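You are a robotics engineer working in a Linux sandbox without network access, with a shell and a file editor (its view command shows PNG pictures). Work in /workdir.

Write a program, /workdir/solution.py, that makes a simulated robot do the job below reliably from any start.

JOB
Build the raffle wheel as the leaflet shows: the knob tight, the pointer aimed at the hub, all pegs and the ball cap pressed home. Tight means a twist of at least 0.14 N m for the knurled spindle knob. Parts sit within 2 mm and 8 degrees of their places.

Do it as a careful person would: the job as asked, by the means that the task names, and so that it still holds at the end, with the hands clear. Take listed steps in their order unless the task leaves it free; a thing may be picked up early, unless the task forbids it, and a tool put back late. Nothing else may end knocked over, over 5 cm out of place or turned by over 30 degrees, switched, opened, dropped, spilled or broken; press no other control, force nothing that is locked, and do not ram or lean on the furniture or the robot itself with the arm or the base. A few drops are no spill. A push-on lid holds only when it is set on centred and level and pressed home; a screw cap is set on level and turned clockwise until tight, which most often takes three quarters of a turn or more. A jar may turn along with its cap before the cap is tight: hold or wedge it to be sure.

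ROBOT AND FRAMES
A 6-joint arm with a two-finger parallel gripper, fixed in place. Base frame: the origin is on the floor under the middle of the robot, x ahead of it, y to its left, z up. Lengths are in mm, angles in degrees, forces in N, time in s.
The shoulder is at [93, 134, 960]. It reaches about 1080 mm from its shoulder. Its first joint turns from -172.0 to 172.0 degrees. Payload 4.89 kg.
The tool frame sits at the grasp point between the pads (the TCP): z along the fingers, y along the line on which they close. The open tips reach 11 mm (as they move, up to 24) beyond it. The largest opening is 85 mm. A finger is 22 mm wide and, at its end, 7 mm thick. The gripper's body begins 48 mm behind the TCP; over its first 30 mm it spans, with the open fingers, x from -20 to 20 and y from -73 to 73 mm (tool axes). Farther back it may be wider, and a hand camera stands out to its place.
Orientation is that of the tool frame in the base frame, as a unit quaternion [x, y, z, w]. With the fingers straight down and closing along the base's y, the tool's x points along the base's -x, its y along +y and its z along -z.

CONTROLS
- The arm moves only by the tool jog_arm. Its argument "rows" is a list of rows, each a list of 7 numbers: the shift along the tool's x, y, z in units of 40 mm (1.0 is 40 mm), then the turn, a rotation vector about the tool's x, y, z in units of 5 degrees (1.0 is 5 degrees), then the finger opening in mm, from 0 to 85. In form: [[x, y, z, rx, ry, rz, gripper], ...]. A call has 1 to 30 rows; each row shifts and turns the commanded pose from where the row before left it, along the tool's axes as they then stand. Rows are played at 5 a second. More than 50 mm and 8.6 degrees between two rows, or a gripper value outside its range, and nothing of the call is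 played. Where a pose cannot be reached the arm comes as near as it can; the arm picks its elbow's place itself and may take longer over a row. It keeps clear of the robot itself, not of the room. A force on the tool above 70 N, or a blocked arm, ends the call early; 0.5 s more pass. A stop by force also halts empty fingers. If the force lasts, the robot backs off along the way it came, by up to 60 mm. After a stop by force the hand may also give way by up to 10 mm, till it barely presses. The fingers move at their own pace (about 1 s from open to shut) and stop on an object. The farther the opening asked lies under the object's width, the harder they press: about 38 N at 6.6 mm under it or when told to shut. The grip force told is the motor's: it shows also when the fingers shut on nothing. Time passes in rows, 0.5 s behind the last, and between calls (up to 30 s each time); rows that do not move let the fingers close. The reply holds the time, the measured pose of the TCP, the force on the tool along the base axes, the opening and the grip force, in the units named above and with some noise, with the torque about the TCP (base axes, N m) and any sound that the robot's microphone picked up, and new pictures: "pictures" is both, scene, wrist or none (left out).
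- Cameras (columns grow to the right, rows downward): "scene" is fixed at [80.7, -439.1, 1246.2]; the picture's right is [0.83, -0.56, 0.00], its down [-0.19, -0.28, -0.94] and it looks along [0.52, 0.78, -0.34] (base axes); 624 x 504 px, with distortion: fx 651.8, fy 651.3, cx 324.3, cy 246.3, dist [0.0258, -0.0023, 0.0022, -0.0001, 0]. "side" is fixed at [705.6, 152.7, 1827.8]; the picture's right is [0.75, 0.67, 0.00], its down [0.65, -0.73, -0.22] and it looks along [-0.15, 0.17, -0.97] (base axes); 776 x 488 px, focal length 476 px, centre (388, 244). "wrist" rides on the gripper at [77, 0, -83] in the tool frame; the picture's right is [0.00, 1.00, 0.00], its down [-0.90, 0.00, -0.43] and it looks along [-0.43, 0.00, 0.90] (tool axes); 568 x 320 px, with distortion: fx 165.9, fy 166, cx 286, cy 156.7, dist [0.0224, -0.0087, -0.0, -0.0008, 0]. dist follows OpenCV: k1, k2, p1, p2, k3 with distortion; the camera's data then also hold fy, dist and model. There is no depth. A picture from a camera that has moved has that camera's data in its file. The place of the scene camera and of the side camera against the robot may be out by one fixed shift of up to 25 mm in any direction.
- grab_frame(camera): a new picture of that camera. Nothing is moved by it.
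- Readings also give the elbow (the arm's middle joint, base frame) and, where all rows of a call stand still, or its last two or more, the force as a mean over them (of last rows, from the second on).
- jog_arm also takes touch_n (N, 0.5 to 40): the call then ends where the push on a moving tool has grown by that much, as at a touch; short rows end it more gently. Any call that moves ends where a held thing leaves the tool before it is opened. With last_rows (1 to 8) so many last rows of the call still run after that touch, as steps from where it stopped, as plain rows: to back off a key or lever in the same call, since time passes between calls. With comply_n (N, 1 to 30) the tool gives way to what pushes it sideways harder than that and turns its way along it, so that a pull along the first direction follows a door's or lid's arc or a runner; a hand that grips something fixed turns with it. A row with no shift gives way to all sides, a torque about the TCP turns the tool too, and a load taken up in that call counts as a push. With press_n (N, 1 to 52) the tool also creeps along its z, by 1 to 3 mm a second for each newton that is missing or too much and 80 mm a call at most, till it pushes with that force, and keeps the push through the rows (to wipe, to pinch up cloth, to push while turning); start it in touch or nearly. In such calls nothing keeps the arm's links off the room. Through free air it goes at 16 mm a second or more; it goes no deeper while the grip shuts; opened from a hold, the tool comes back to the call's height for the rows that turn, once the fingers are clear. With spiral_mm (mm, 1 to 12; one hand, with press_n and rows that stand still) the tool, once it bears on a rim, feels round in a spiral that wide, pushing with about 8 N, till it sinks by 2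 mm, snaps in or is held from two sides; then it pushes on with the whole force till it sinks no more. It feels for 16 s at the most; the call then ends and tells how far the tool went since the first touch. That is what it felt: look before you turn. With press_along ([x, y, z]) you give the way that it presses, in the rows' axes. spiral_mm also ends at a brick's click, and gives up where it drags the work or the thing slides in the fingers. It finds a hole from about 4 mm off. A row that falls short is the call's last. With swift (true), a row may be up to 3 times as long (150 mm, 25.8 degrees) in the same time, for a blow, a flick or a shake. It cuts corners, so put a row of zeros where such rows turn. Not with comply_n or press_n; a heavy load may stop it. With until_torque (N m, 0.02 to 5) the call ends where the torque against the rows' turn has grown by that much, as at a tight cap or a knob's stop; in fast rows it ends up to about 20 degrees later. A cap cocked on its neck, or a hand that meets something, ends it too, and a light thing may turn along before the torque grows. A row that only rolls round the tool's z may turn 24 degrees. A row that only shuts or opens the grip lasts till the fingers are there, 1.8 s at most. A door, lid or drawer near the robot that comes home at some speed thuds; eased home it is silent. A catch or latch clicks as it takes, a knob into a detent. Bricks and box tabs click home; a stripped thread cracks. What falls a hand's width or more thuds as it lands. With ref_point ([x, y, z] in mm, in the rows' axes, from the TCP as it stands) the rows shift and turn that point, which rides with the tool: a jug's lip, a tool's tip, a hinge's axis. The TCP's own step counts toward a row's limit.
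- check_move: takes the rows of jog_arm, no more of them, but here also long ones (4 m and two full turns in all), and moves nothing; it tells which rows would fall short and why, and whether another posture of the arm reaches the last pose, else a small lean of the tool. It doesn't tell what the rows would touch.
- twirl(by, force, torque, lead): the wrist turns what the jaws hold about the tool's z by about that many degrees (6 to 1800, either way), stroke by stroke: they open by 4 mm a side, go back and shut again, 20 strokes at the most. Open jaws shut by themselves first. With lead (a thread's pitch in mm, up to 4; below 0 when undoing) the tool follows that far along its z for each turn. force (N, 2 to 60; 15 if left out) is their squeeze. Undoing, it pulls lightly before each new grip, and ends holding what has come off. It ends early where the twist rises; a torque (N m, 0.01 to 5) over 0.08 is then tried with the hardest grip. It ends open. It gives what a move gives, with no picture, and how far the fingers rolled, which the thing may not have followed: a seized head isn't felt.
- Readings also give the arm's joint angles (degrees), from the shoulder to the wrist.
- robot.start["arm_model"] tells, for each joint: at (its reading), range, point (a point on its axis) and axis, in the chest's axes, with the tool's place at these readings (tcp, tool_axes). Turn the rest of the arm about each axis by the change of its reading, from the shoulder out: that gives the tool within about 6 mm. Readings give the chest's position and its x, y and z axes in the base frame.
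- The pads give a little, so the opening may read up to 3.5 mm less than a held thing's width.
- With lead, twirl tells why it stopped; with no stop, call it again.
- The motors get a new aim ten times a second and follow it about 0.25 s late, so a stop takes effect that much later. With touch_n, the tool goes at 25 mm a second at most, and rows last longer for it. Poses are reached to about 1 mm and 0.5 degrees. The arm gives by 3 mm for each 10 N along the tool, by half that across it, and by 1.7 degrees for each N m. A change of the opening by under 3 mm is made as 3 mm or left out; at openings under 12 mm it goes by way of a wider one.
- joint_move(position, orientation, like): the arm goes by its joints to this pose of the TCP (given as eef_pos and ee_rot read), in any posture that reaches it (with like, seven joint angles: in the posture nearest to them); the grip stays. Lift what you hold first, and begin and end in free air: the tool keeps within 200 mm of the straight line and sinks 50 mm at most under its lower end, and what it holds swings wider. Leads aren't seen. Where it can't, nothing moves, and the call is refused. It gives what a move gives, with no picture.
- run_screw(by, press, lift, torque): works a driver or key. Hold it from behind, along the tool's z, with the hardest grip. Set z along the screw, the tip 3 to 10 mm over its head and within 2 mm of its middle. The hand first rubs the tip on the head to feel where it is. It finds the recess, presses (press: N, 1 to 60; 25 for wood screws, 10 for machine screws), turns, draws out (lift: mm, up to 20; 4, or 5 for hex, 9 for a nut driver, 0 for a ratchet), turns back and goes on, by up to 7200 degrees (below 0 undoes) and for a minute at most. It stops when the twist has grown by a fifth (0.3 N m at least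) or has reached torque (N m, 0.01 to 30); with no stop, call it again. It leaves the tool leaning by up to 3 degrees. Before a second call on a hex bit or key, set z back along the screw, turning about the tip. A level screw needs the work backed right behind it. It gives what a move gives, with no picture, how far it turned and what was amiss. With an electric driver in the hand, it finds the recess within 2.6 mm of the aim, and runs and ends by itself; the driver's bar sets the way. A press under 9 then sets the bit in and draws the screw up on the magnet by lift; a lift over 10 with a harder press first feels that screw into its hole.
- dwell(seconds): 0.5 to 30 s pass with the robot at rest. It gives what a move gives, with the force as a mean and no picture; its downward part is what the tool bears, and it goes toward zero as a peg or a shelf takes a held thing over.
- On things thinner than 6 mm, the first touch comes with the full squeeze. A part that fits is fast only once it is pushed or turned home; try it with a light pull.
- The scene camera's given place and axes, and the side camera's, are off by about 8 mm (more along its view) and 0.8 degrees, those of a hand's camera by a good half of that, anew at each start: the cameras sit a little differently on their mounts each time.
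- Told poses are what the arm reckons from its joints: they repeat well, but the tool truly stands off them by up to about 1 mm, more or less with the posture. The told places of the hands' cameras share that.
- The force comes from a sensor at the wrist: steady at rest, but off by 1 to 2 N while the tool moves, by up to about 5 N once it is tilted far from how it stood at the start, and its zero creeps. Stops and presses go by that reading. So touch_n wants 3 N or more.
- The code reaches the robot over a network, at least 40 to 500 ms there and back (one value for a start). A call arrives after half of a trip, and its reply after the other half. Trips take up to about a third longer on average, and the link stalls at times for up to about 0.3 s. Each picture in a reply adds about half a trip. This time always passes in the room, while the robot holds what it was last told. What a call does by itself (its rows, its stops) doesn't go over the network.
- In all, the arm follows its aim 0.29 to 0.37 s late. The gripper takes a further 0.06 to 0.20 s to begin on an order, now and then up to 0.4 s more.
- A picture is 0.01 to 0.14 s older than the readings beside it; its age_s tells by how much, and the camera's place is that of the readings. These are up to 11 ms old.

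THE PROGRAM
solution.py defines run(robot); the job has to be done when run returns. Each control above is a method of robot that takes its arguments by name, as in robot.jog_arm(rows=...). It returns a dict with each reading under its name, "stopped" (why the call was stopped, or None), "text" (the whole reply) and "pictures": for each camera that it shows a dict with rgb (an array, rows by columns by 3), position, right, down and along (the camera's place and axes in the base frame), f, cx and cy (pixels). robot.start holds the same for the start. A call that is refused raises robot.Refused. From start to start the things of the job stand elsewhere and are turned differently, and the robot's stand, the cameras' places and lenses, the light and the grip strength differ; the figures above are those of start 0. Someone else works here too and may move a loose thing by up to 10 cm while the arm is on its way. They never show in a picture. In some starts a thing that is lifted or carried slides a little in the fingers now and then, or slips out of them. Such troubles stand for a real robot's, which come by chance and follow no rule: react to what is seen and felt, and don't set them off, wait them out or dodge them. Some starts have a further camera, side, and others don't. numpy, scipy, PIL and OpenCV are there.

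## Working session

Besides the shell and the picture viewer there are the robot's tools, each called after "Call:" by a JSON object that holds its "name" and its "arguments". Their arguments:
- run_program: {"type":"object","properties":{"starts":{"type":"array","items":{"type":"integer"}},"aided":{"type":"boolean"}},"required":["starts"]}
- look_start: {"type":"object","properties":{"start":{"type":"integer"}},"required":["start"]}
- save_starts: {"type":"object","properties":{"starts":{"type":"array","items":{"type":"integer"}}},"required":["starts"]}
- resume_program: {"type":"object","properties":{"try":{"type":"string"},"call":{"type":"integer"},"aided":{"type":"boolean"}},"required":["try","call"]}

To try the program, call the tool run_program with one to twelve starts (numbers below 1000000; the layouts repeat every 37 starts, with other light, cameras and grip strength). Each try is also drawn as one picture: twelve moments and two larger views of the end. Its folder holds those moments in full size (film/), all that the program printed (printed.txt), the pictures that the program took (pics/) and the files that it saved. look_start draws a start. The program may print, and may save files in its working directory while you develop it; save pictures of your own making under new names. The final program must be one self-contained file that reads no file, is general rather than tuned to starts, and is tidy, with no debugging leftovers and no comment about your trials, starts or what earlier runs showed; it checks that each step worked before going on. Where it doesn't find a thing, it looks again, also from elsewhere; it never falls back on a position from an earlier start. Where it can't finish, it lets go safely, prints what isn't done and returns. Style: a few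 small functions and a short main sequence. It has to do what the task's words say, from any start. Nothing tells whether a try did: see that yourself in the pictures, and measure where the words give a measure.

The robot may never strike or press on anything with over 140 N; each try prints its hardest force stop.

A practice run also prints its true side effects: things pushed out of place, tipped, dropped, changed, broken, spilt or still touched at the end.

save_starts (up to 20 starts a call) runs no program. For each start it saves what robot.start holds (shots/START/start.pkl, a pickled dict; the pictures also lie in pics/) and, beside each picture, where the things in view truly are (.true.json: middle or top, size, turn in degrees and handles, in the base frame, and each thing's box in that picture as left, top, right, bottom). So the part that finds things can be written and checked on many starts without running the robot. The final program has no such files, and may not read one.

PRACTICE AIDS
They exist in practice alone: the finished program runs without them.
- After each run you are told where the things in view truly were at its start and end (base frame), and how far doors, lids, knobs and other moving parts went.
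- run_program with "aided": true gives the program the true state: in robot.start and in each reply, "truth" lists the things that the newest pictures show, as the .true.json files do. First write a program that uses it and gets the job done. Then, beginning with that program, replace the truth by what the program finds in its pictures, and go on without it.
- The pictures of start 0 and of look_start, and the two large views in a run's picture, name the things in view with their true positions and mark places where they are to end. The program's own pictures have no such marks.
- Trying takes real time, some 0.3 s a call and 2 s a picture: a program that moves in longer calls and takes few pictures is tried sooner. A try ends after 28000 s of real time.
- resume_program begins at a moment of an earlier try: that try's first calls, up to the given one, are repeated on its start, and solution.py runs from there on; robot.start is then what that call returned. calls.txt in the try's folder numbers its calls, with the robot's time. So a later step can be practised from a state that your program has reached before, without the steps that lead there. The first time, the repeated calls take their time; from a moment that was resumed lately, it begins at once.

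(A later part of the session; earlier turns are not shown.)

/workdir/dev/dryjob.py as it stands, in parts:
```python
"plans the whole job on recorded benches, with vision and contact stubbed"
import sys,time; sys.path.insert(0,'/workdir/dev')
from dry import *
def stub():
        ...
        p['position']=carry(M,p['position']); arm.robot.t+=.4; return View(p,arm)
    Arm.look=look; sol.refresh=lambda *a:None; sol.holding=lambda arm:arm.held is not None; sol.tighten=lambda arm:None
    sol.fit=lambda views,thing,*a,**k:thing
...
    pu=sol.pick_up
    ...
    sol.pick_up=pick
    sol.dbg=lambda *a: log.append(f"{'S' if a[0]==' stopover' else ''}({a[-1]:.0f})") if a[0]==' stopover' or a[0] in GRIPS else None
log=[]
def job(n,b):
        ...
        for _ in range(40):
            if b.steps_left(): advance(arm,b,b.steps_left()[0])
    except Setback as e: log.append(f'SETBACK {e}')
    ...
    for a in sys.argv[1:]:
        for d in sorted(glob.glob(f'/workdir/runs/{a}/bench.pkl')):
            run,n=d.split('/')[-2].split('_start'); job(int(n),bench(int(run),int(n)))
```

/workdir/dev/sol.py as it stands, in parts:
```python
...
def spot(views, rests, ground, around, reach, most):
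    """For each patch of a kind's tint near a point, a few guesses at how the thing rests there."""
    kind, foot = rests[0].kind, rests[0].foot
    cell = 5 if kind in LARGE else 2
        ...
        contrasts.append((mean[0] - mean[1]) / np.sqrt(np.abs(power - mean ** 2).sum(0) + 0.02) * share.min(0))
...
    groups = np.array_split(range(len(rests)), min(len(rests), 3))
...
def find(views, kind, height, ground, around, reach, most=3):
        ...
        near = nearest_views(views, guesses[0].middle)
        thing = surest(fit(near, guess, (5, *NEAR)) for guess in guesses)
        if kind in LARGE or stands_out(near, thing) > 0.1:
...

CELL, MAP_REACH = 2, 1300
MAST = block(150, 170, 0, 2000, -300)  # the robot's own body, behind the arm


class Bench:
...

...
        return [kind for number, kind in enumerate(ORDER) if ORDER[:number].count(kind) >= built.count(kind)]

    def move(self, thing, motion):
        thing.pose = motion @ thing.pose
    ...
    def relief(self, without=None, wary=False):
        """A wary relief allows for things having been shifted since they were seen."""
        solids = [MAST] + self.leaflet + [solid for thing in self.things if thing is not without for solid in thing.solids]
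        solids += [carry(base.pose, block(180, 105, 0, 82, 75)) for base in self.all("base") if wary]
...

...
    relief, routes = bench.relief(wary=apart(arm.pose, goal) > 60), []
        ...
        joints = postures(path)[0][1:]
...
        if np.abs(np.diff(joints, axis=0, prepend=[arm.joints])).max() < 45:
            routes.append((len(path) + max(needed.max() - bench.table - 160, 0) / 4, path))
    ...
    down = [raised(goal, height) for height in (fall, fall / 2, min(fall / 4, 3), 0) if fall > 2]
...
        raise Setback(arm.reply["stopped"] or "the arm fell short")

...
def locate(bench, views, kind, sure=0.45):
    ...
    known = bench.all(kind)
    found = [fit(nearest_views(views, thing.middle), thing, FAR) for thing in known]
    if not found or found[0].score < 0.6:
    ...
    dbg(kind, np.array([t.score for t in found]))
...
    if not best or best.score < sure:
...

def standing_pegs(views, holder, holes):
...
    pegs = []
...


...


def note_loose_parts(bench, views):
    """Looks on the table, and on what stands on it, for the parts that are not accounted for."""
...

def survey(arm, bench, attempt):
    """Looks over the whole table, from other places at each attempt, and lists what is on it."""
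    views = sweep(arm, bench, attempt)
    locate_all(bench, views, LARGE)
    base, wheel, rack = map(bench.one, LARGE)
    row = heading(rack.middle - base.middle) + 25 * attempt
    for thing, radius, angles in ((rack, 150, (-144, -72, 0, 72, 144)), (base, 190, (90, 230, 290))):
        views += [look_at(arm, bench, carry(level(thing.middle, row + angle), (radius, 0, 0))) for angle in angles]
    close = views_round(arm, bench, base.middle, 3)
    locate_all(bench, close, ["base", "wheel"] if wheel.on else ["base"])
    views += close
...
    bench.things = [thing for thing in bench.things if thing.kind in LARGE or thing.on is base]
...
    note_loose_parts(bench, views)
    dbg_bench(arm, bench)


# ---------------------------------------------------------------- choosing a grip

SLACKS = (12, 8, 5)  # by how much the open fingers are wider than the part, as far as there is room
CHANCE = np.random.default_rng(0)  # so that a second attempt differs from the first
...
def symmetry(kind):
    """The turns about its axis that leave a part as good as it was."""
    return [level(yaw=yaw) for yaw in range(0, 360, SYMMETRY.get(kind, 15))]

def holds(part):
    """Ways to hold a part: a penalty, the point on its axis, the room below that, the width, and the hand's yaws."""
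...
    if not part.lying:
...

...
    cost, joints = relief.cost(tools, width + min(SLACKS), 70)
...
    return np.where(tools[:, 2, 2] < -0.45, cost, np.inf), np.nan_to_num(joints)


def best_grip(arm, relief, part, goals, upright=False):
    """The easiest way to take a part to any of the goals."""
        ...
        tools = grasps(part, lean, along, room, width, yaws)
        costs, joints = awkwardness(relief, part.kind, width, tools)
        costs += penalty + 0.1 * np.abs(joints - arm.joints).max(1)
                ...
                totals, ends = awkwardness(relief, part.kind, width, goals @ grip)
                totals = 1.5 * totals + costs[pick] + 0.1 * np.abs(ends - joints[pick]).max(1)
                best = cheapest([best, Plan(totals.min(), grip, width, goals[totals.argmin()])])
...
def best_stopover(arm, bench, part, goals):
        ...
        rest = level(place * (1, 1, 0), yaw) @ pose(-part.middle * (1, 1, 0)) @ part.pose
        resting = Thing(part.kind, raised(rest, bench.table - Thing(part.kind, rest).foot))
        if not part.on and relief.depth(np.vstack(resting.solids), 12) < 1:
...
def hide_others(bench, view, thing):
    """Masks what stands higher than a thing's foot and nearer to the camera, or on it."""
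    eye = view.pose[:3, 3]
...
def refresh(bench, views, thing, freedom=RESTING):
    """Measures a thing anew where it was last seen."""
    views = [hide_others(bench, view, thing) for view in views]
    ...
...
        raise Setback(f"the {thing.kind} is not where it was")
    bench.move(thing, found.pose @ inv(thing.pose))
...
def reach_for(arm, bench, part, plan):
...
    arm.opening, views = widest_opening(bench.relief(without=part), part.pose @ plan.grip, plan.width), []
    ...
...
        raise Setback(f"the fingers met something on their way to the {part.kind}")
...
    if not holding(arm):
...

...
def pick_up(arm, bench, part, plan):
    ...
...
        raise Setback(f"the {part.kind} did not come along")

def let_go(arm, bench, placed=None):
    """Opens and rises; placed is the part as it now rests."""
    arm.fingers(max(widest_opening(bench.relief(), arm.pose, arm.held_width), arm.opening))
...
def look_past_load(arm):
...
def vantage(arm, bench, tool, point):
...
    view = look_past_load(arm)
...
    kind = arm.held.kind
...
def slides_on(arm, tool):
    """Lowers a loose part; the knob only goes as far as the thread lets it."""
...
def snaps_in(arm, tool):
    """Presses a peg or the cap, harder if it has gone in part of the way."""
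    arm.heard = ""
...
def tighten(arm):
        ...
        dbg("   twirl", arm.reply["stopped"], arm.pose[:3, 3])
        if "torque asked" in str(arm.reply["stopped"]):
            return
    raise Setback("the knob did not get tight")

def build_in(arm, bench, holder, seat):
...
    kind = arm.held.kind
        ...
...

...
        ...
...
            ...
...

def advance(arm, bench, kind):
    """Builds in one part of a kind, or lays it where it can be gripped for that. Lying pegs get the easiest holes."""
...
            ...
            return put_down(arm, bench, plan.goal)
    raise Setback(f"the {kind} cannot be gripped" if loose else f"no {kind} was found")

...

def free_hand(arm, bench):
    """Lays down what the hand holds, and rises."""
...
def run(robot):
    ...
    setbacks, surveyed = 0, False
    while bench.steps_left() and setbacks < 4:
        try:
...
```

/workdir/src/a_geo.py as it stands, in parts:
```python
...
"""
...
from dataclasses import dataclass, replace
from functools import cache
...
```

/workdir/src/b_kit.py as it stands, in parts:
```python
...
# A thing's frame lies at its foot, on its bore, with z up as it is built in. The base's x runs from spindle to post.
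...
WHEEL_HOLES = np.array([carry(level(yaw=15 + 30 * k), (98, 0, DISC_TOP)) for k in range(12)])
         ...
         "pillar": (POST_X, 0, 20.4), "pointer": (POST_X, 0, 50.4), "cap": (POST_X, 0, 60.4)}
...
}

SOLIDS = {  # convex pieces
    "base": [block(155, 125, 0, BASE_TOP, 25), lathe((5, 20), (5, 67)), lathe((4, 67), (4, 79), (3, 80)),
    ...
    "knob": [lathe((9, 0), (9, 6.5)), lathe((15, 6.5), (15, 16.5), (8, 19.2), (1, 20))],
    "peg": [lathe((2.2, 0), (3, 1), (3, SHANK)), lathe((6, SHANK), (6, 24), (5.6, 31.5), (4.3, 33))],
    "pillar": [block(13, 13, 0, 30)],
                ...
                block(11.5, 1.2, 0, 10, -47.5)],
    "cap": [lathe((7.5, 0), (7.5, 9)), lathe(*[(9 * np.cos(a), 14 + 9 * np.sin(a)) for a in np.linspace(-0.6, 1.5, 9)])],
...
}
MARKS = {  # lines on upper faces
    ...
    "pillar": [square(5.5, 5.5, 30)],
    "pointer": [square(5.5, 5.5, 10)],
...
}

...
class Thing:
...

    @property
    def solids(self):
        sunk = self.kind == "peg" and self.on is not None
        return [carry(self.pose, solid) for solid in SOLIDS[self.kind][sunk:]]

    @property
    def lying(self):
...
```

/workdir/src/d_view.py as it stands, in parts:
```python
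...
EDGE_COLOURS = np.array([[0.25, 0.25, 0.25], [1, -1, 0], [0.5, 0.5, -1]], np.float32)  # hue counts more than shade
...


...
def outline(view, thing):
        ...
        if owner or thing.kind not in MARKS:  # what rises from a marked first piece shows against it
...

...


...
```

View /tmp/a.png

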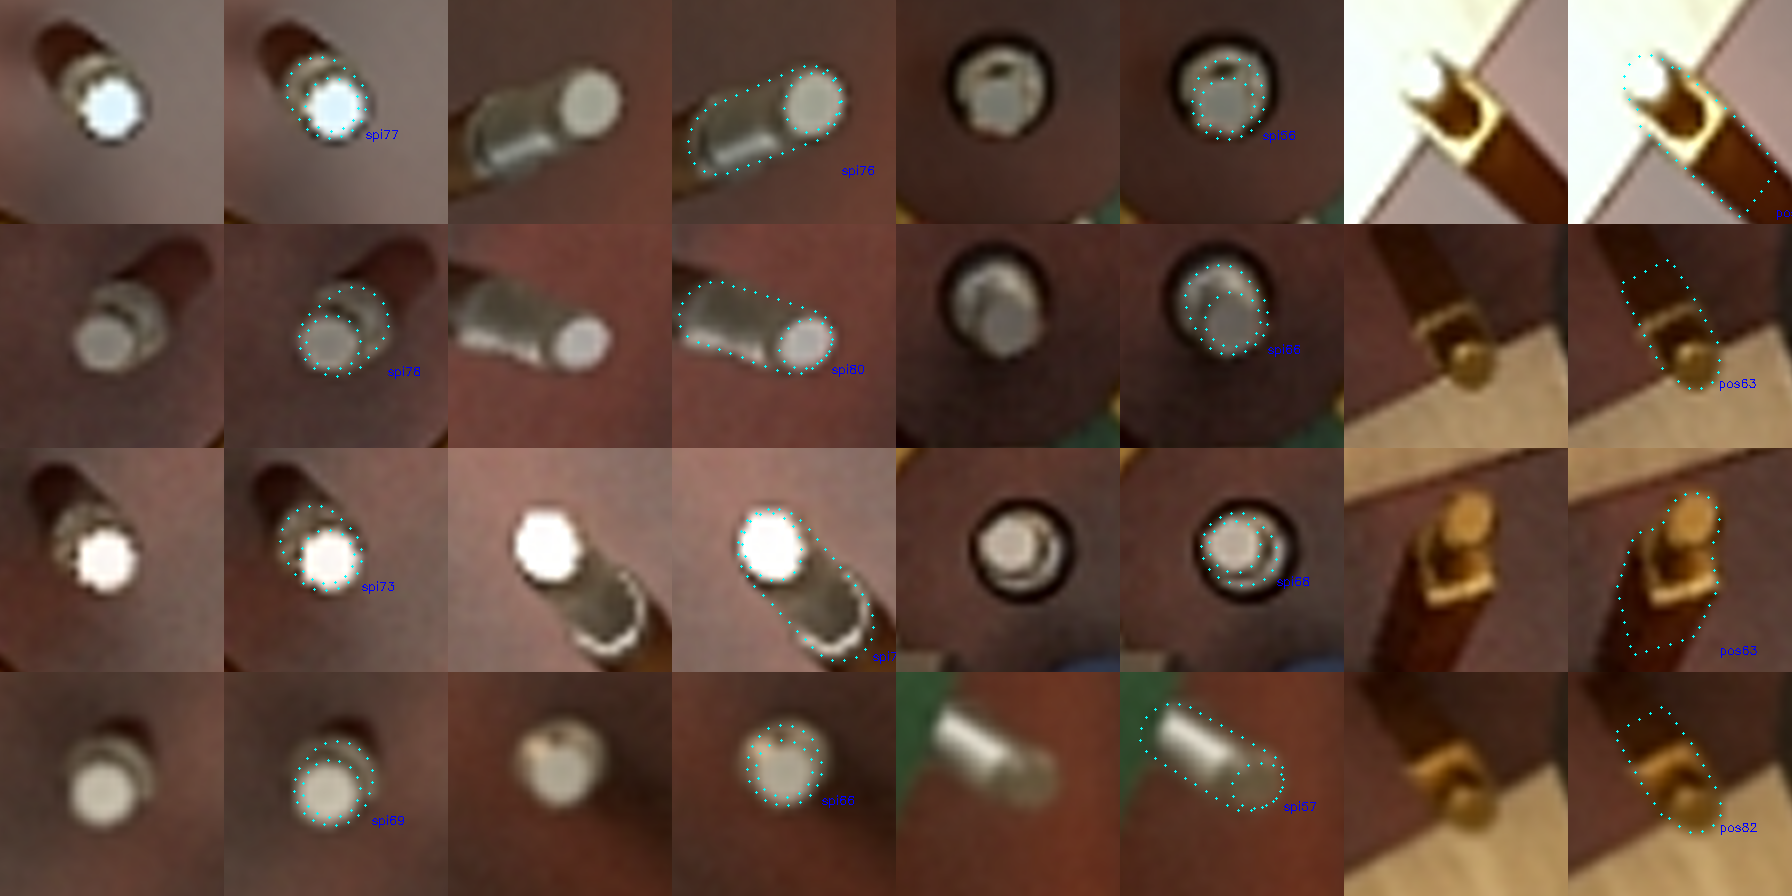

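```bash
cd /workdir && cp -r src /tmp/src_013 && cat > src/i_handle.py <<'EOF'
# ---------------------------------------------------------------- picking up and laying down

def hide_others(bench, view, thing):
    """Masks what stands higher than a thing's foot and nearer to the camera, or on it."""
    eye = view.pose[:3, 3]
    for other in bench.things:
        if other.on is thing or other not in (thing, thing.on) and norm(other.middle - eye) < norm(thing.middle - eye):
            for solid in other.solids:
                if solid[:, 2].max() > thing.solids[0][:, 2].max() - 3:
                    view.hide(solid)
    return view


def refresh(bench, views, thing, freedom=RESTING):
    """Measures a thing anew where it was last seen."""
    views = [hide_others(bench, view, thing) for view in views]
    found = surest(fit(views, thing, reaches, freedom) for reaches in (NEAR, FAR))
    dbg("  refresh", thing.kind, found.score, found.middle - thing.middle, turn_between(thing.pose, found.pose))
    if min(found.score, fit(views[-1:], found, ()).score + 0.1) < 0.4:
        raise Setback(f"the {thing.kind} is not where it was")
    bench.move(thing, found.pose @ inv(thing.pose))


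def lower(arm, tool, force, stride):
    """Goes straight down to a pose, ending early at a touch; returns how far above the pose the tool is."""
    arm.follow([raised(tool, arm.pose[2, 3] - tool[2, 3] - 1.5), tool], stride, touch_n=force)
    return arm.pose[2, 3] - tool[2, 3]


def reach_for(arm, bench, part, plan):
    """Brings the open fingers round a part, measuring its place on the way; beside a flat one they touch down."""
    arm.opening, views = widest_opening(bench.relief(without=part), part.pose @ plan.grip, plan.width), []
    turn = 20 if part.lying or part.kind in SYMMETRY else FIXED
    for height, play in ((70, FIXED), (25, 0.5)):
        travel(arm, bench, raised(part.pose @ plan.grip, height), settle=0 if views else 6)
        views.append(arm.look())
        refresh(bench, views, part, (20, 20, play, FIXED, FIXED, turn))
    tool, hand = part.pose @ plan.grip, hand_points(arm.opening)
    gap = carry(tool, hand)[:, 2].min() - part.foot
    depth = gap + 3 if gap < 4 else 0
    if lower(arm, raised(tool, 5), 6, 5) > 2 or lower(arm, raised(tool, -depth), 4, 1.3) > depth + 2:
        raise Setback(f"the fingers met something on their way to the {part.kind}")
    if depth and arm.reply["stopped"]:
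        dbg("  touched", carry(arm.pose, hand)[:, 2].min() - part.foot, part.foot - bench.table)
        part.pose = raised(part.pose, np.clip(carry(arm.pose, hand)[:, 2].min() - part.foot, -1.5, 1.5))
        refresh(bench, views, part, (20, 20, FIXED, FIXED, FIXED, turn))


def holding(arm):
    return arm.held is not None and abs(arm.reply["width"] - arm.held_width) < 4


def check_hold(arm):
    if not holding(arm):
        raise Setback(f"the {arm.held.kind} is not in the fingers")


def take_hold(arm, bench, part, plan):
    reach_for(arm, bench, part, plan)
    arm.fingers(0)
    arm.held = Thing(part.kind, inv(arm.pose) @ part.pose)
    arm.held.pose[1, 3] = inv(plan.grip)[1, 3]  # the fingers centre it
    arm.taken_from, arm.held_width = part.pose, plan.width
    dbg("  grip", arm.reply["width"], arm.reply["force"], (arm.pose - part.pose @ plan.grip)[:3, 3])
    check_hold(arm)


def pick_up(arm, bench, part, plan):
    take_hold(arm, bench, part, plan)
    bench.things.remove(part)
    if part.foot < bench.table + 3:
        bench.vacated.append(part.middle)
    if not arm.shift(UP * 16, stride=5, touch_n=18):
        raise Setback(f"the {part.kind} did not come along")


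def let_go(arm, bench, placed=None):
    """Opens and rises; placed is the part as it now rests."""
    arm.fingers(max(widest_opening(bench.relief(), arm.pose, arm.held_width), arm.opening))
    arm.held = None
    bench.things += [placed] if placed else []
    arm.shift(UP * 8, UP * 30, stride=12)


def put_down(arm, bench, rest):
    tool = rest @ inv(arm.held.pose)
    travel(arm, bench, raised(tool, 14), settle=6)
    lower(arm, raised(tool, -1), 5, 2)
    check_hold(arm)
    let_go(arm, bench, Thing(arm.held.kind, rest))


# ---------------------------------------------------------------- building in

def look_past_load(arm):
    """Notes whether the part has slid in the fingers, and returns the picture with the part masked."""
    check_hold(arm)
    view = arm.look()
    from_hand = copy(view)
    from_hand.pose = inv(arm.pose) @ view.pose
    found = surest(fit([from_hand], arm.held, reaches, (1.5, FIXED, 1.5, FIXED, 3, FIXED)) for reaches in (NEAR, FAR))
    before, after = (from_hand.project(np.vstack(thing.solids)) for thing in (arm.held, found))
    dbg("  in hand", fit([from_hand], arm.held, ()).score, found.score, norm(after - before, axis=1).mean(), found.middle - arm.held.middle, turn_between(np.eye(4), found.pose @ inv(arm.held.pose))[1])
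    if norm(after - before, axis=1).mean() > 1 and found.score > max(fit([from_hand], arm.held, ()).score + 0.1, 0.4):
        arm.held = found
    for solid in arm.held.solids:
        view.hide(carry(arm.pose, solid))
    return view


def vantage(arm, bench, tool, point):
    """A tool pose shifted sideways to where the camera looks most steeply on a point, past hand and load."""
    view = look_past_load(arm)
    shifts = level_grid((0, 0, 0), 200, 20).reshape(-1, 3)
    marks = carry(arm.pose @ inv(tool), point + circle(12, 0) - shifts[:, None])
    hidden = 1 - sample(view.clear, view.project(marks)).mean(1)
    aslant = norm((tool @ inv(arm.pose) @ view.pose)[:2, 3] + shifts[:, :2] - point[:2], axis=1)
    tools = [pose(shift) @ tool for shift in shifts]
    cost = bench.relief(wary=True).cost(tools, arm.reply["width"], 20, arm.held)[0]
    return tools[np.argmin(cost + 3000 * hidden + aslant + 0.3 * norm(shifts, axis=1))]


def find_pin(bench, view, kind):
    """Measures the base by its outline, then more finely by the top of the spindle or the post."""
    base = bench.one("base")
    refresh(bench, [deepcopy(view)], base)
    pin = surest(fit([view], Thing(kind, pose(shift) @ base.pose), NEAR, SLIDING) for shift in level_grid((0, 0, 0), 1.5, 1.5).reshape(-1, 3))
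    dbg("  pin", pin.score, (pin.pose - base.pose)[:3, 3])
    if pin.score > 0.35:
        bench.move(base, pin.pose @ inv(base.pose))


def line_up(arm, bench, holder, seat):
    """Measures the seat and holds the part just over it; returns the tool's pose for the part at home."""
    kind = arm.held.kind
    pin = None if kind == "peg" else "post" if SEATS[kind][0] else "spindle"
    entry = SOLIDS[pin][-1][:, 2].max() - seat[2, 3] if pin else SHANK  # how far up the part meets its seat

    def tool():
        return holder.pose @ seat @ inv(arm.held.pose)

    home = (holder.pose @ seat)[:3, 3]
    travel(arm, bench, vantage(arm, bench, raised(tool(), bench.table + 95 - home[2]), home + UP * entry), settle=6)
    view = look_past_load(arm)
    if pin:
        find_pin(bench, view, pin)
    else:
        refresh(bench, [view], holder, ROCKING)
    travel(arm, bench, raised(tool(), entry + 8), settle=6, guarded=True)
    views = [view, look_past_load(arm)]
    if pin:
        refresh(bench, views[1:], holder, 6 * (FIXED,))
    else:
        refresh(bench, views, holder, ROCKING)
    return tool()


def slides_on(arm, tool):
    """Lowers a loose part; the knob only goes as far as the thread lets it."""
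    for force in (5, 9):
        short = lower(arm, raised(tool, -2), force + 3 * (arm.held.kind == "wheel"), 2.5)
        dbg("   slide", force, short - 2, arm.reply["force"])
        if short < (12 if arm.held.kind == "knob" else 4.2):
            return True
    return False


def snaps_in(arm, tool):
    """Presses a peg or the cap, harder if it has gone in part of the way."""
    arm.heard = ""
    for force in (8, 20, 40):
        short = lower(arm, raised(tool, -6 - 0.3 * force), force, 1.5) - 6 - 0.3 * force
        dbg("   press", force, short, arm.heard, arm.reply["force"])
        if "snap" in arm.heard or short > (7.5 if force < 10 else 4.2):
            break
    return "snap" in arm.heard


def tighten(arm):
    for _ in range(6):
        arm.reply = arm.robot.twirl(by=720, force=15, torque=0.2, lead=1.25)
        dbg("   twirl", arm.reply["stopped"], arm.pose[:3, 3])
        if "torque asked" in str(arm.reply["stopped"]):
            return
    raise Setback("the knob did not get tight")


def build_in(arm, bench, holder, seat):
    """Takes the held part home; where it catches, it is lifted off and tried a little to each side."""
    kind = arm.held.kind
    goes_home, step = (snaps_in, 1.2) if kind in PUSH_FITS else (slides_on, 0.6)
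    for distance, angle in [(0, 0), *product([step], (0, 180, 60, 240, 120, 300))]:
        tool = line_up(arm, bench, holder, seat)
        height = arm.pose[2, 3]
        aim = pose(carry(level(yaw=heading(tool[:, 1]) + 90 + angle), (distance, 0, 0))) @ tool
        home = goes_home(arm, aim)
        dbg("   try", distance, angle, home, (arm.pose - aim)[:3, 3], arm.reply["force"])
        check_hold(arm)
        if home:
            if kind == "knob":
                tighten(arm)
            return let_go(arm, bench, Thing(kind, holder.pose @ seat, on=holder))
        arm.shift(UP * (height - arm.pose[2, 3]), stride=6)
    raise Setback(f"the {kind} did not go home")


def make_room_for_pointer(arm, bench):
    """Turns the wheel by a peg, if need be, till the pointer's tongue fits between two pegs."""
    base, wheel = bench.one("base"), bench.one("wheel")
    for _ in range(3):
        refresh(bench, [look_at(arm, bench, wheel.middle)], wheel, ROCKING)
        error = wrap(heading(base.pose[:, 0]) - heading(wheel.pose[:, 0]), 30)
        dbg("  wheel off by", error)
        if abs(error) < 7:
            return
        motion = about(wheel.middle, np.r_[0, 0, 0, 0, 0, error])
        peg = min(bench.all("peg"), key=lambda peg: abs(norm(peg.middle - SHOULDER) - 600))
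        plan = best_grip(arm, bench.relief(without=peg), peg, motion @ peg.pose[None])
        if plan.cost < np.inf:
            reach_for(arm, bench, peg, plan)
            arm.fingers(plan.width + 2)
            arm.follow([motion @ arm.pose], 1.5, touch_n=8)
            arm.shift(UP * 40, stride=6)
            bench.move(wheel, motion)
    raise Setback("a peg stands in the pointer's way")


def advance(arm, bench, kind):
    """Builds in one part of a kind, or lays it where it can be gripped for that. Lying pegs get the easiest holes."""
    if kind == "pointer":
        make_room_for_pointer(arm, bench)
    holder, seats = homes(bench, kind)
    loose = sorted((part for part in bench.all(kind) if not part.built_in), key=lambda part: (not part.lying, -part.score))
    for part in loose:
        plan = best_grip(arm, bench.relief(without=part), part, holder.pose @ seats, kind == "knob")
        dbg(kind, part.middle, part.lying, "cost", plan.cost)
        if plan.cost < np.inf:
            pick_up(arm, bench, part, plan)
            return build_in(arm, bench, holder, inv(holder.pose) @ plan.goal)
        plan = best_stopover(arm, bench, part, holder.pose @ seats)
        dbg(" stopover", plan.cost)
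        if plan.cost < np.inf:
            pick_up(arm, bench, part, plan)
            return put_down(arm, bench, plan.goal)
    raise Setback(f"the {kind} cannot be gripped" if loose else f"no {kind} was found")


EOF
cat > dev/ed.py <<'EOF'
import glob
def sub(key,old,new,count=1):
    p=glob.glob(f'/workdir/src/{key}_*')[0]; s=open(p).read(); assert old in s,(key,old); open(p,'w').write(s.replace(old,new) if count is None else s.replace(old,new,count))
def between(key,a,b,new):
    p=glob.glob(f'/workdir/src/{key}_*')[0]; s=open(p).read(); i=s.index(a); j=s.index(b,i+1) if b else len(s); open(p,'w').write(s[:i]+new+s[j:])
EOF
python - <<'EOF'
import sys; sys.path.insert(0,'/workdir/dev')
from ed import *
sub('a','from dataclasses','from copy import copy, deepcopy\nfrom dataclasses')
sub('b','BASE_TOP, DISC_TOP, POST_X = 20.4, 11.5, 150','BASE_TOP, DISC_TOP, POST_X, SHANK = 20.4, 11.5, 150, 9')
between('b','GRIPS =','SOLIDS =','''PUSH_FITS = ("peg", "cap")
SYMMETRY = {"pointer": 360, "pillar": 90, "wheel": 30}  # the other parts are round
GRIPS = {  # how high on its axis a part is held, how far below that the fingers reach, its width, and the best lean
    "collar": (7, 6, 32, 0), "wheel": (24, 10, 40, 0), "washer": (4, 3, 30, 0), "knob": (11.5, 7, 30, 0),
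    "peg": (28, 14, 12, -35), "pillar": (21, 12, 26, -5), "pointer": (7, 6, 26, 0), "cap": (14, 8, 18, -20),
}

''')
sub('b','[lathe((2.7, 0), (2.7, 9)), lathe((6, 9), (6, 32.4), (5.4, 33))]','[lathe((2.2, 0), (3, 1), (3, SHANK)), lathe((6, SHANK), (6, 24), (5.6, 31.5), (4.3, 33))]')
sub('b','for a in np.linspace(-0.6, 1.5, 9)])],\n','''for a in np.linspace(-0.6, 1.5, 9)])],
    "spindle": [lathe((5, 66.5), (4.5, 68)), lathe((3.5, 68), (3.5, 80))],  # its bright top only
    "post": [block(4.8, 4.8, 59, 59.5, POST_X), lathe((3.6, 59.5), (3.6, 69)) + (POST_X, 0, 0)],
''')
sub('b','    "pointer": [square(5.5, 5.5, 10)],\n','    "pointer": [square(5.5, 5.5, 10)],\n    "spindle": [circle(3.3, 80)],\n    "post": [circle(3.5, 69, POST_X)],\n')
sub('b','''    @property
    def middle''','''    @property
    def foot(self):
        return np.vstack(self.solids)[:, 2].min()

    @property
    def middle''')
sub('d','RESTING = (20, 20, 0.01, 0.01, 0.01, 20)  # how far a fit may shift and turn a thing, along the base\'s axes\n','''NEAR, FAR = (3, 2, 1.5, 1), (7, 4, 2.5, 1.5, 1)  # within how many pixels the rounds of a fit look for edges
FIXED = 0.01
RESTING = (20, 20, FIXED, FIXED, FIXED, 20)  # how far a fit may shift a thing along x, y and z, and turn it about them
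ROCKING = (20, 20, 0.5, 0.3, 0.3, 20)
SLIDING = (2, 2, FIXED, FIXED, FIXED, FIXED)
''')
sub('d','reaches=(3, 2, 1.5, 1), freedom=RESTING, masked=True','reaches=NEAR, freedom=RESTING')
sub('d','reach, masked=True','reach'); sub('d',', masked)',')',None); sub('d',' if masked else np.ones(len(points), bool)','')
sub('d','shown &= ~covered | (owners == owner)','shown &= ~covered | (owners == owner) | (owners >= len(solids)) & (thing.kind in ("spindle", "post"))')
sub('d','def fit(views','''def surest(things):
    return max(things, key=lambda thing: thing.score, default=None)


def fit(views''')
sub('e','max((fit(near, guess, (5, 3, 2, 1.5, 1)) for guess in guesses), key=lambda thing: thing.score)','surest(fit(near, guess, (5, *NEAR)) for guess in guesses)')
sub('e','np.vstack(rests[0].solids)[:, 2].min()','rests[0].foot')
sub('e','contrasts = np.array(contrasts) * free','contrasts = np.array(contrasts) * free * (norm(grid - SHOULDER, axis=2) < 1130)')
sub('h','{"pointer": 360, "pillar": 90, "wheel": 30}.get(kind, 15)','SYMMETRY.get(kind, 15)')
sub('h','along, room, width = GRIPS[part.kind]','along, room, width, _ = GRIPS[part.kind]')
between('h','def awkwardness','def best_grip','''def awkwardness(relief, kind, width, tools):
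    """Besides being cramped, a tool pose is awkward when it leans otherwise than suits the kind of part."""
    cost, joints = relief.cost(tools, width + min(SLACKS), 70)
    cost += 70 * np.abs(tools[:, 2, 0] + np.sin(np.radians(GRIPS[kind][3]))) + CHANCE.uniform(0, 6, len(tools))
    return np.where(tools[:, 2, 2] < -0.45, cost, np.inf), np.nan_to_num(joints)


''')
sub('h','awkwardness(relief, width,','awkwardness(relief, part.kind, width,',None)
sub('h','totals += costs[pick] + 0.1','totals = 1.5 * totals + costs[pick] + 0.1')
sub('h','np.vstack(Thing(part.kind, rest).solids)[:, 2].min()','Thing(part.kind, rest).foot')
sub('h','hole - 9 * UP','hole - SHANK * UP')
# mast, leaving a pose outside the joint range, guarded descents
sub('f','CELL, MAP_REACH = 2, 1300\n','CELL, MAP_REACH = 2, 1300\nMAST = block(150, 170, 0, 2000, -300)  # the robot\'s own body, behind the arm\n')
sub('f','solids = self.leaflet + [','solids = [MAST] + self.leaflet + [')
sub('f','def travel(arm, bench, goal, settle=0):\n    """Goes over everything to a pose and comes down on it, at least by settle."""','def travel(arm, bench, goal, settle=0, guarded=False):\n    """Goes over everything to a pose and comes down on it, at least by settle; if guarded, a touch ends the descent."""')
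sub('f','''        if np.abs(np.diff(joints, axis=0, prepend=[arm.joints])).max() < 45:''','''        joints = joints[np.isfinite(joints[:9, 0]).argmax():]  # the arm may begin just outside the range that is kept to
        if np.abs(np.diff(joints, axis=0, prepend=[arm.joints])).max() < 45:''')
sub('f','''    if not arm.follow([path[0]] * (2 if rise > 4 else 0) + list(path[2::2]) + down):
''','''    over = [path[0]] * (2 if rise > 4 else 0) + list(path[2::2])
    if not (arm.follow(over) and arm.follow(down[1:], 5, touch_n=10) if guarded else arm.follow(over + down)):
''')
between('g','def standing_pegs','def note_loose_parts','''def standing_pegs(views, holder, holes):
    """A peg for each hole, the surest first."""
    pegs = []
    for hole in holes:
        peg = Thing("peg", holder.pose @ pose(hole - SHANK * UP), on=holder)
        near = nearest_views(views, peg.middle)
        peg = fit(near, peg, (2, 1.5), SLIDING)
        pegs.append(replace(peg, score=peg.score - 0.3 * (holder.kind == "rack" and stands_out(near, peg) < 0.1)))
    dbg("standing", holder.kind, np.sort([peg.score for peg in pegs]))
    return sorted(pegs, key=lambda peg: -peg.score)


def note_threaded_part(bench, views, kind):
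    """A part that slipped from the fingers may have fallen onto its pin, and even home."""
    base = bench.one("base")
    home = base.pose @ pose(SEATS[kind])
    part = surest(fit(views, Thing(kind, raised(home, height)), NEAR, (1, 1, 5, FIXED, FIXED, 5)) for height in range(0, 50, 4))
    dbg("threaded", kind, part.score, stands_out(views, part), (part.pose - home)[:3, 3])
    if part.score > 0.55 and stands_out(views, part) > 0.1 and apart(part.pose, home) < 4:
        is_home = part.foot < home[2, 3] + 2 and kind not in ("knob", "cap")
        bench.things.append(replace(part, on=base if is_home else None))


''')
sub('g','''    bench.things = [thing for thing in bench.things if thing.kind in LARGE or thing.on is base]
    bench.things += standing_pegs(views, rack, RACK_HOLES) + (standing_pegs(views, wheel, WHEEL_HOLES) if wheel.on else [])
''','''    pegs_in, due = sum(peg.built_in for peg in bench.all("peg")), bench.steps_left()[0]
    bench.things = [thing for thing in bench.things if thing.kind in LARGE or thing.on is base]
    bench.things += [peg for peg in standing_pegs(views, rack, RACK_HOLES) if peg.score > 0.45]
    bench.things += standing_pegs(views, wheel, WHEEL_HOLES)[:pegs_in]
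    if due not in ("peg", "wheel"):
        note_threaded_part(bench, close, due)
''')
sub('g','''    best = max(found, key=lambda thing: thing.score, default=None)''','''    best = surest(found)''')
sub('g','(5, 3, 2, 1.5, 1)) for thing in known','FAR) for thing in known')
sub('f','''    def move(self''','''    def steps_left(self):
        built = [thing.kind for thing in self.things if thing.built_in]
        return [kind for number, kind in enumerate(ORDER) if ORDER[:number].count(kind) >= built.count(kind)]

    def move(self''')
between('j','def steps_left','def free_hand','')
sub('j','steps_left(bench)','bench.steps_left()',None)
sub('j','setbacks < 6','setbacks < 4')
p='/workdir/dev/dryjob.py'; s=open(p).read()
s=s.replace('steps_left(b)','b.steps_left()').replace("sol.feel_home=lambda arm,tool:arm.follow([tool],2.5)","sol.snaps_in=sol.slides_on=lambda arm,tool:arm.follow([tool],2.5)")
open(p,'w').write(s)
EOF
dev/build.sh; time python dev/dryjob.py '013_*'
```

```text
100 t=548 cpu=33 (14)col0 (10)whe0 (15)was0 (7)kno0 (119)pegL30 (139)pegL30 (179)pegL-30 (inf)S(257)pegL-30 (142)pegL30 (22)peg-30 (28)peg-30 (26)peg-30 (26)peg-30 (28)peg-30 (27)peg-30 (27)peg-30 (35)peg-30 (55)pil0 (59)poi0 (57)cap-15
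102 t=560 cpu=35 (62)col15 (9)whe0 (9)was0 (9)kno0 (121)pegL45 (inf)S(249)pegL-30 (128)pegL30 (203)pegL30 (195)pegL30 (195)pegL30 (197)pegL30 (124)pegL45 (25)peg-30 (23)peg-30 (24)peg-30 (28)peg-30 (28)peg-30 (53)pil0 (59)poi0 (44)cap-15
103 t=454 cpu=75 (17)col0 (14)whe0 (135)was30 (11)kno0 (inf)S(inf)(190)pegL-30 (inf)S(inf)(123)pegL45 (inf)S(inf)(inf)S(187)pegL-30 (inf)S(inf)(135)pegL45 (inf)S(inf)(inf)S(339)pegL-30 (inf)S(inf)(123)pegL30 (inf)S(inf)(132)pegL30 (inf)S(inf)(28)peg-30 (inf)S(inf)(25)peg-30 (inf)S(inf)(25)peg-30 (inf)S(inf)(27)peg-30 (inf)S(inf)(27)peg-30 (inf)S(inf)(32)peg-30 (inf)S(inf)SETBACK the peg cannot be gripped
104 t=584 cpu=81 (14)col0 (12)whe0 (7)was0 (12)kno0 (123)pegL30 (inf)S(289)pegL-15 (inf)S(163)pegL-30 (inf)S(384)pegL-30 (126)pegL30 (129)pegL30 (122)pegL30 (20)peg-30 (16)peg-30 (27)peg-30 (22)peg-30 (21)peg-30 (26)peg-30 (24)peg-30 (25)peg-30 (55)pil0 (48)poi0 (44)cap-15
real	3m44.261s
user	3m42.299s
sys	0m0.871s
```

```bash
cd /workdir && python - <<'EOF'
import sys; sys.path.insert(0,'/workdir/dev')
from ed import *
sub('i','''    views = [view, look_past_load(arm)]
    if pin:
        refresh(bench, views[1:], holder, 6 * (FIXED,))
    else:
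        refresh(bench, views, holder, ROCKING)
''','''    views = [view, look_past_load(arm)]
    if not pin:
        refresh(bench, views, holder, ROCKING)
''')
between('i','def build_in','def make_room','''def feel_home(arm, bench, holder, seat):
    """Takes the held part home; where it catches, it is lifted off and tried a little to each side."""
    goes_home, step = (snaps_in, 1.2) if arm.held.kind in PUSH_FITS else (slides_on, 0.6)
    for distance, angle in [(0, 0), *product([step], (0, 180, 60, 240, 120, 300))]:
        tool = line_up(arm, bench, holder, seat)
        height = arm.pose[2, 3]
        aim = pose(carry(level(yaw=heading(tool[:, 1]) + 90 + angle), (distance, 0, 0))) @ tool
        is_home = goes_home(arm, aim)
        dbg("   try", distance, angle, is_home, (arm.pose - aim)[:3, 3], arm.reply["force"])
        check_hold(arm)
        if is_home:
            return
        arm.shift(UP * (height - arm.pose[2, 3]), stride=6)
    raise Setback(f"the {arm.held.kind} did not go home")


def confirm(arm, bench, part):
    """Looks whether a loose-fitting part sits on its pin, as the base may have been shifted at the last moment."""
    view = arm.look()
    seen, base = fit([view], part), fit([hide_others(bench, view, part.on)], part.on)
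    dbg("  confirm", seen.score, base.score, (seen.pose - base.pose @ pose(SEATS[part.kind]))[:3, 3], turn_between(part.pose, seen.pose)[2])
    if min(seen.score, base.score) < 0.3 or apart(seen.pose, base.pose @ pose(SEATS[part.kind])) > 6:
        part.on = None
        raise Setback(f"the {part.kind} was not seen in its place")


def build_in(arm, bench, holder, seat):
    kind = arm.held.kind
    feel_home(arm, bench, holder, seat)
    if kind == "knob":
        tighten(arm)
    part = Thing(kind, holder.pose @ seat, on=holder)
    let_go(arm, bench, part)
    if kind not in ("knob", *PUSH_FITS):
        confirm(arm, bench, part)


''')
between('g','def survey',None,'''def survey(arm, bench, attempt):
    """Looks over the whole table, from other places at each attempt, and lists what is on it."""
    pegs_in, due = sum(peg.built_in for peg in bench.all("peg")), bench.steps_left()[0]
    views = sweep(arm, bench, attempt)
    locate_all(bench, views, ["base"])
    base = bench.one("base")
    close = views_round(arm, bench, base.middle, 3)
    locate_all(bench, close, ["base"])
    bench.things = [thing for thing in bench.things if thing.kind in LARGE or thing.on is base]
    if attempt and due != "peg":
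        note_threaded_part(bench, close, due)
    views += close
    locate_all(bench, views, ["wheel", "rack"])
    wheel, rack = bench.one("wheel"), bench.one("rack")
    row = heading(rack.middle - base.middle) + 25 * attempt
    for thing, radius, angles in ((base, 190, (90, 230, 290)), (rack, 150, (-144, -72, 0, 72, 144))):
        views += [look_at(arm, bench, carry(level(thing.middle, row + angle), (radius, 0, 0))) for angle in angles]
    bench.things += [peg for peg in standing_pegs(views, rack, RACK_HOLES) if peg.score > 0.45]
    bench.things += standing_pegs(views, wheel, WHEEL_HOLES)[:pegs_in]
    note_loose_parts(bench, views)
    dbg_bench(arm, bench)


''')
sub('g','''        bench.things.append(replace(part, on=base if is_home else None))''','''        bench.things = [thing for thing in bench.things if thing.kind != kind] + [replace(part, on=base if is_home else None)]''')
sub('g','if part.score > 0.55 and stands_out(views, part) > 0.1 and','if part.score > 0.55 and (kind in LARGE or stands_out(views, part) > 0.1) and')
p='/workdir/dev/dryjob.py'; s=open(p).read()
s=s.replace("sol.tighten=lambda arm:None","sol.tighten=sol.confirm=lambda *a:None"); open(p,'w').write(s)
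EOF
dev/build.sh; cat > dev/cramped.py <<'EOF'
"draws the parts that no grip can take"
import sys,time; sys.path.insert(0,'/workdir/dev')
from dryjob import *
ims=[]
for a in sys.argv[1:]:
  for d in sorted(glob.glob(f'/workdir/runs/{a}/bench.pkl')):
    run,n=map(int,d.split('/')[-2].split('_start')); b=bench(run,n)
    for p in b.things:
        if p.kind in LARGE: continue
        R=b.relief(without=p); c=min(awkwardness(R,p.kind,h[3],grasps(p,l,*h[1:]))[0].min()+h[0] for h in holds(p) for l in range(-45,46,15))
        if c>200:
            im=np.full((360,360,3),255,np.uint8); f=lambda s:cv2.convexHull(((s-p.middle)[:,:2]*3+180).astype(np.int32))
            for s in [s for t in b.things for s in t.solids]+b.leaflet[:1]: cv2.polylines(im,[f(s)],1,(0,0,0))
            cv2.putText(im,f'{n} {p.middle[:2].round()} r{norm((p.middle-SHOULDER)[:2]):.0f} s{p.score:.2f} c{c:.0f}',(5,15),0,.5,(255,0,0)); ims.append(im)
            cv2.line(im,(180,180),tuple((180+unit((SHOULDER-p.middle)[:2])*60).astype(int).tolist()),(0,0,255))
print(len(ims)); mont(ims,5,'/tmp/a.png',.8)
EOF
python dev/cramped.py '013_*'
```

```text
2
```

View /tmp/a.png

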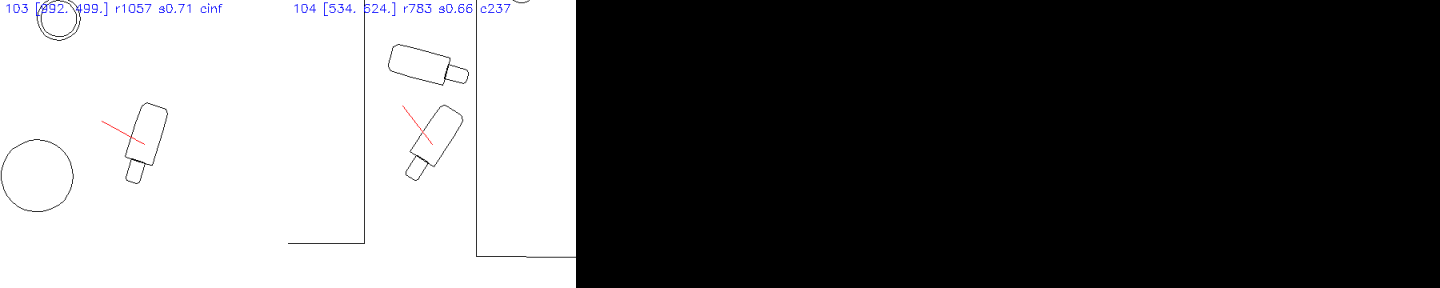

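```bash
cd /workdir && wc -l src/*.py dev/*.py
```

```text
    89 src/a_geo.py
    76 src/b_kit.py
   109 src/c_arm.py
   146 src/d_view.py
   145 src/e_spot.py
   145 src/f_bench.py
   157 src/g_survey.py
    94 src/h_plan.py
   263 src/i_handle.py
    30 src/j_main.py
    13 dev/collect.py
    16 dev/cramped.py
    13 dev/dry.py
    36 dev/dryjob.py
    84 dev/dv.py
    20 dev/e1.py
    38 dev/e2.py
    14 dev/e3.py
     5 dev/ed.py
     6 dev/ld.py
    91 dev/lib0.py
    14 dev/mont.py
    41 dev/rec.py
    14 dev/replay.py
  1258 dev/sol.py
    12 dev/summ.py
    20 dev/t_cal.py
    26 dev/t_cal2.py
    13 dev/t_cal3.py
    44 dev/t_geo.py
    29 dev/t_geo2.py
     7 dev/t_ik.py
    60 dev/vis0.py
    32 dev/x0.py
  3160 total
```

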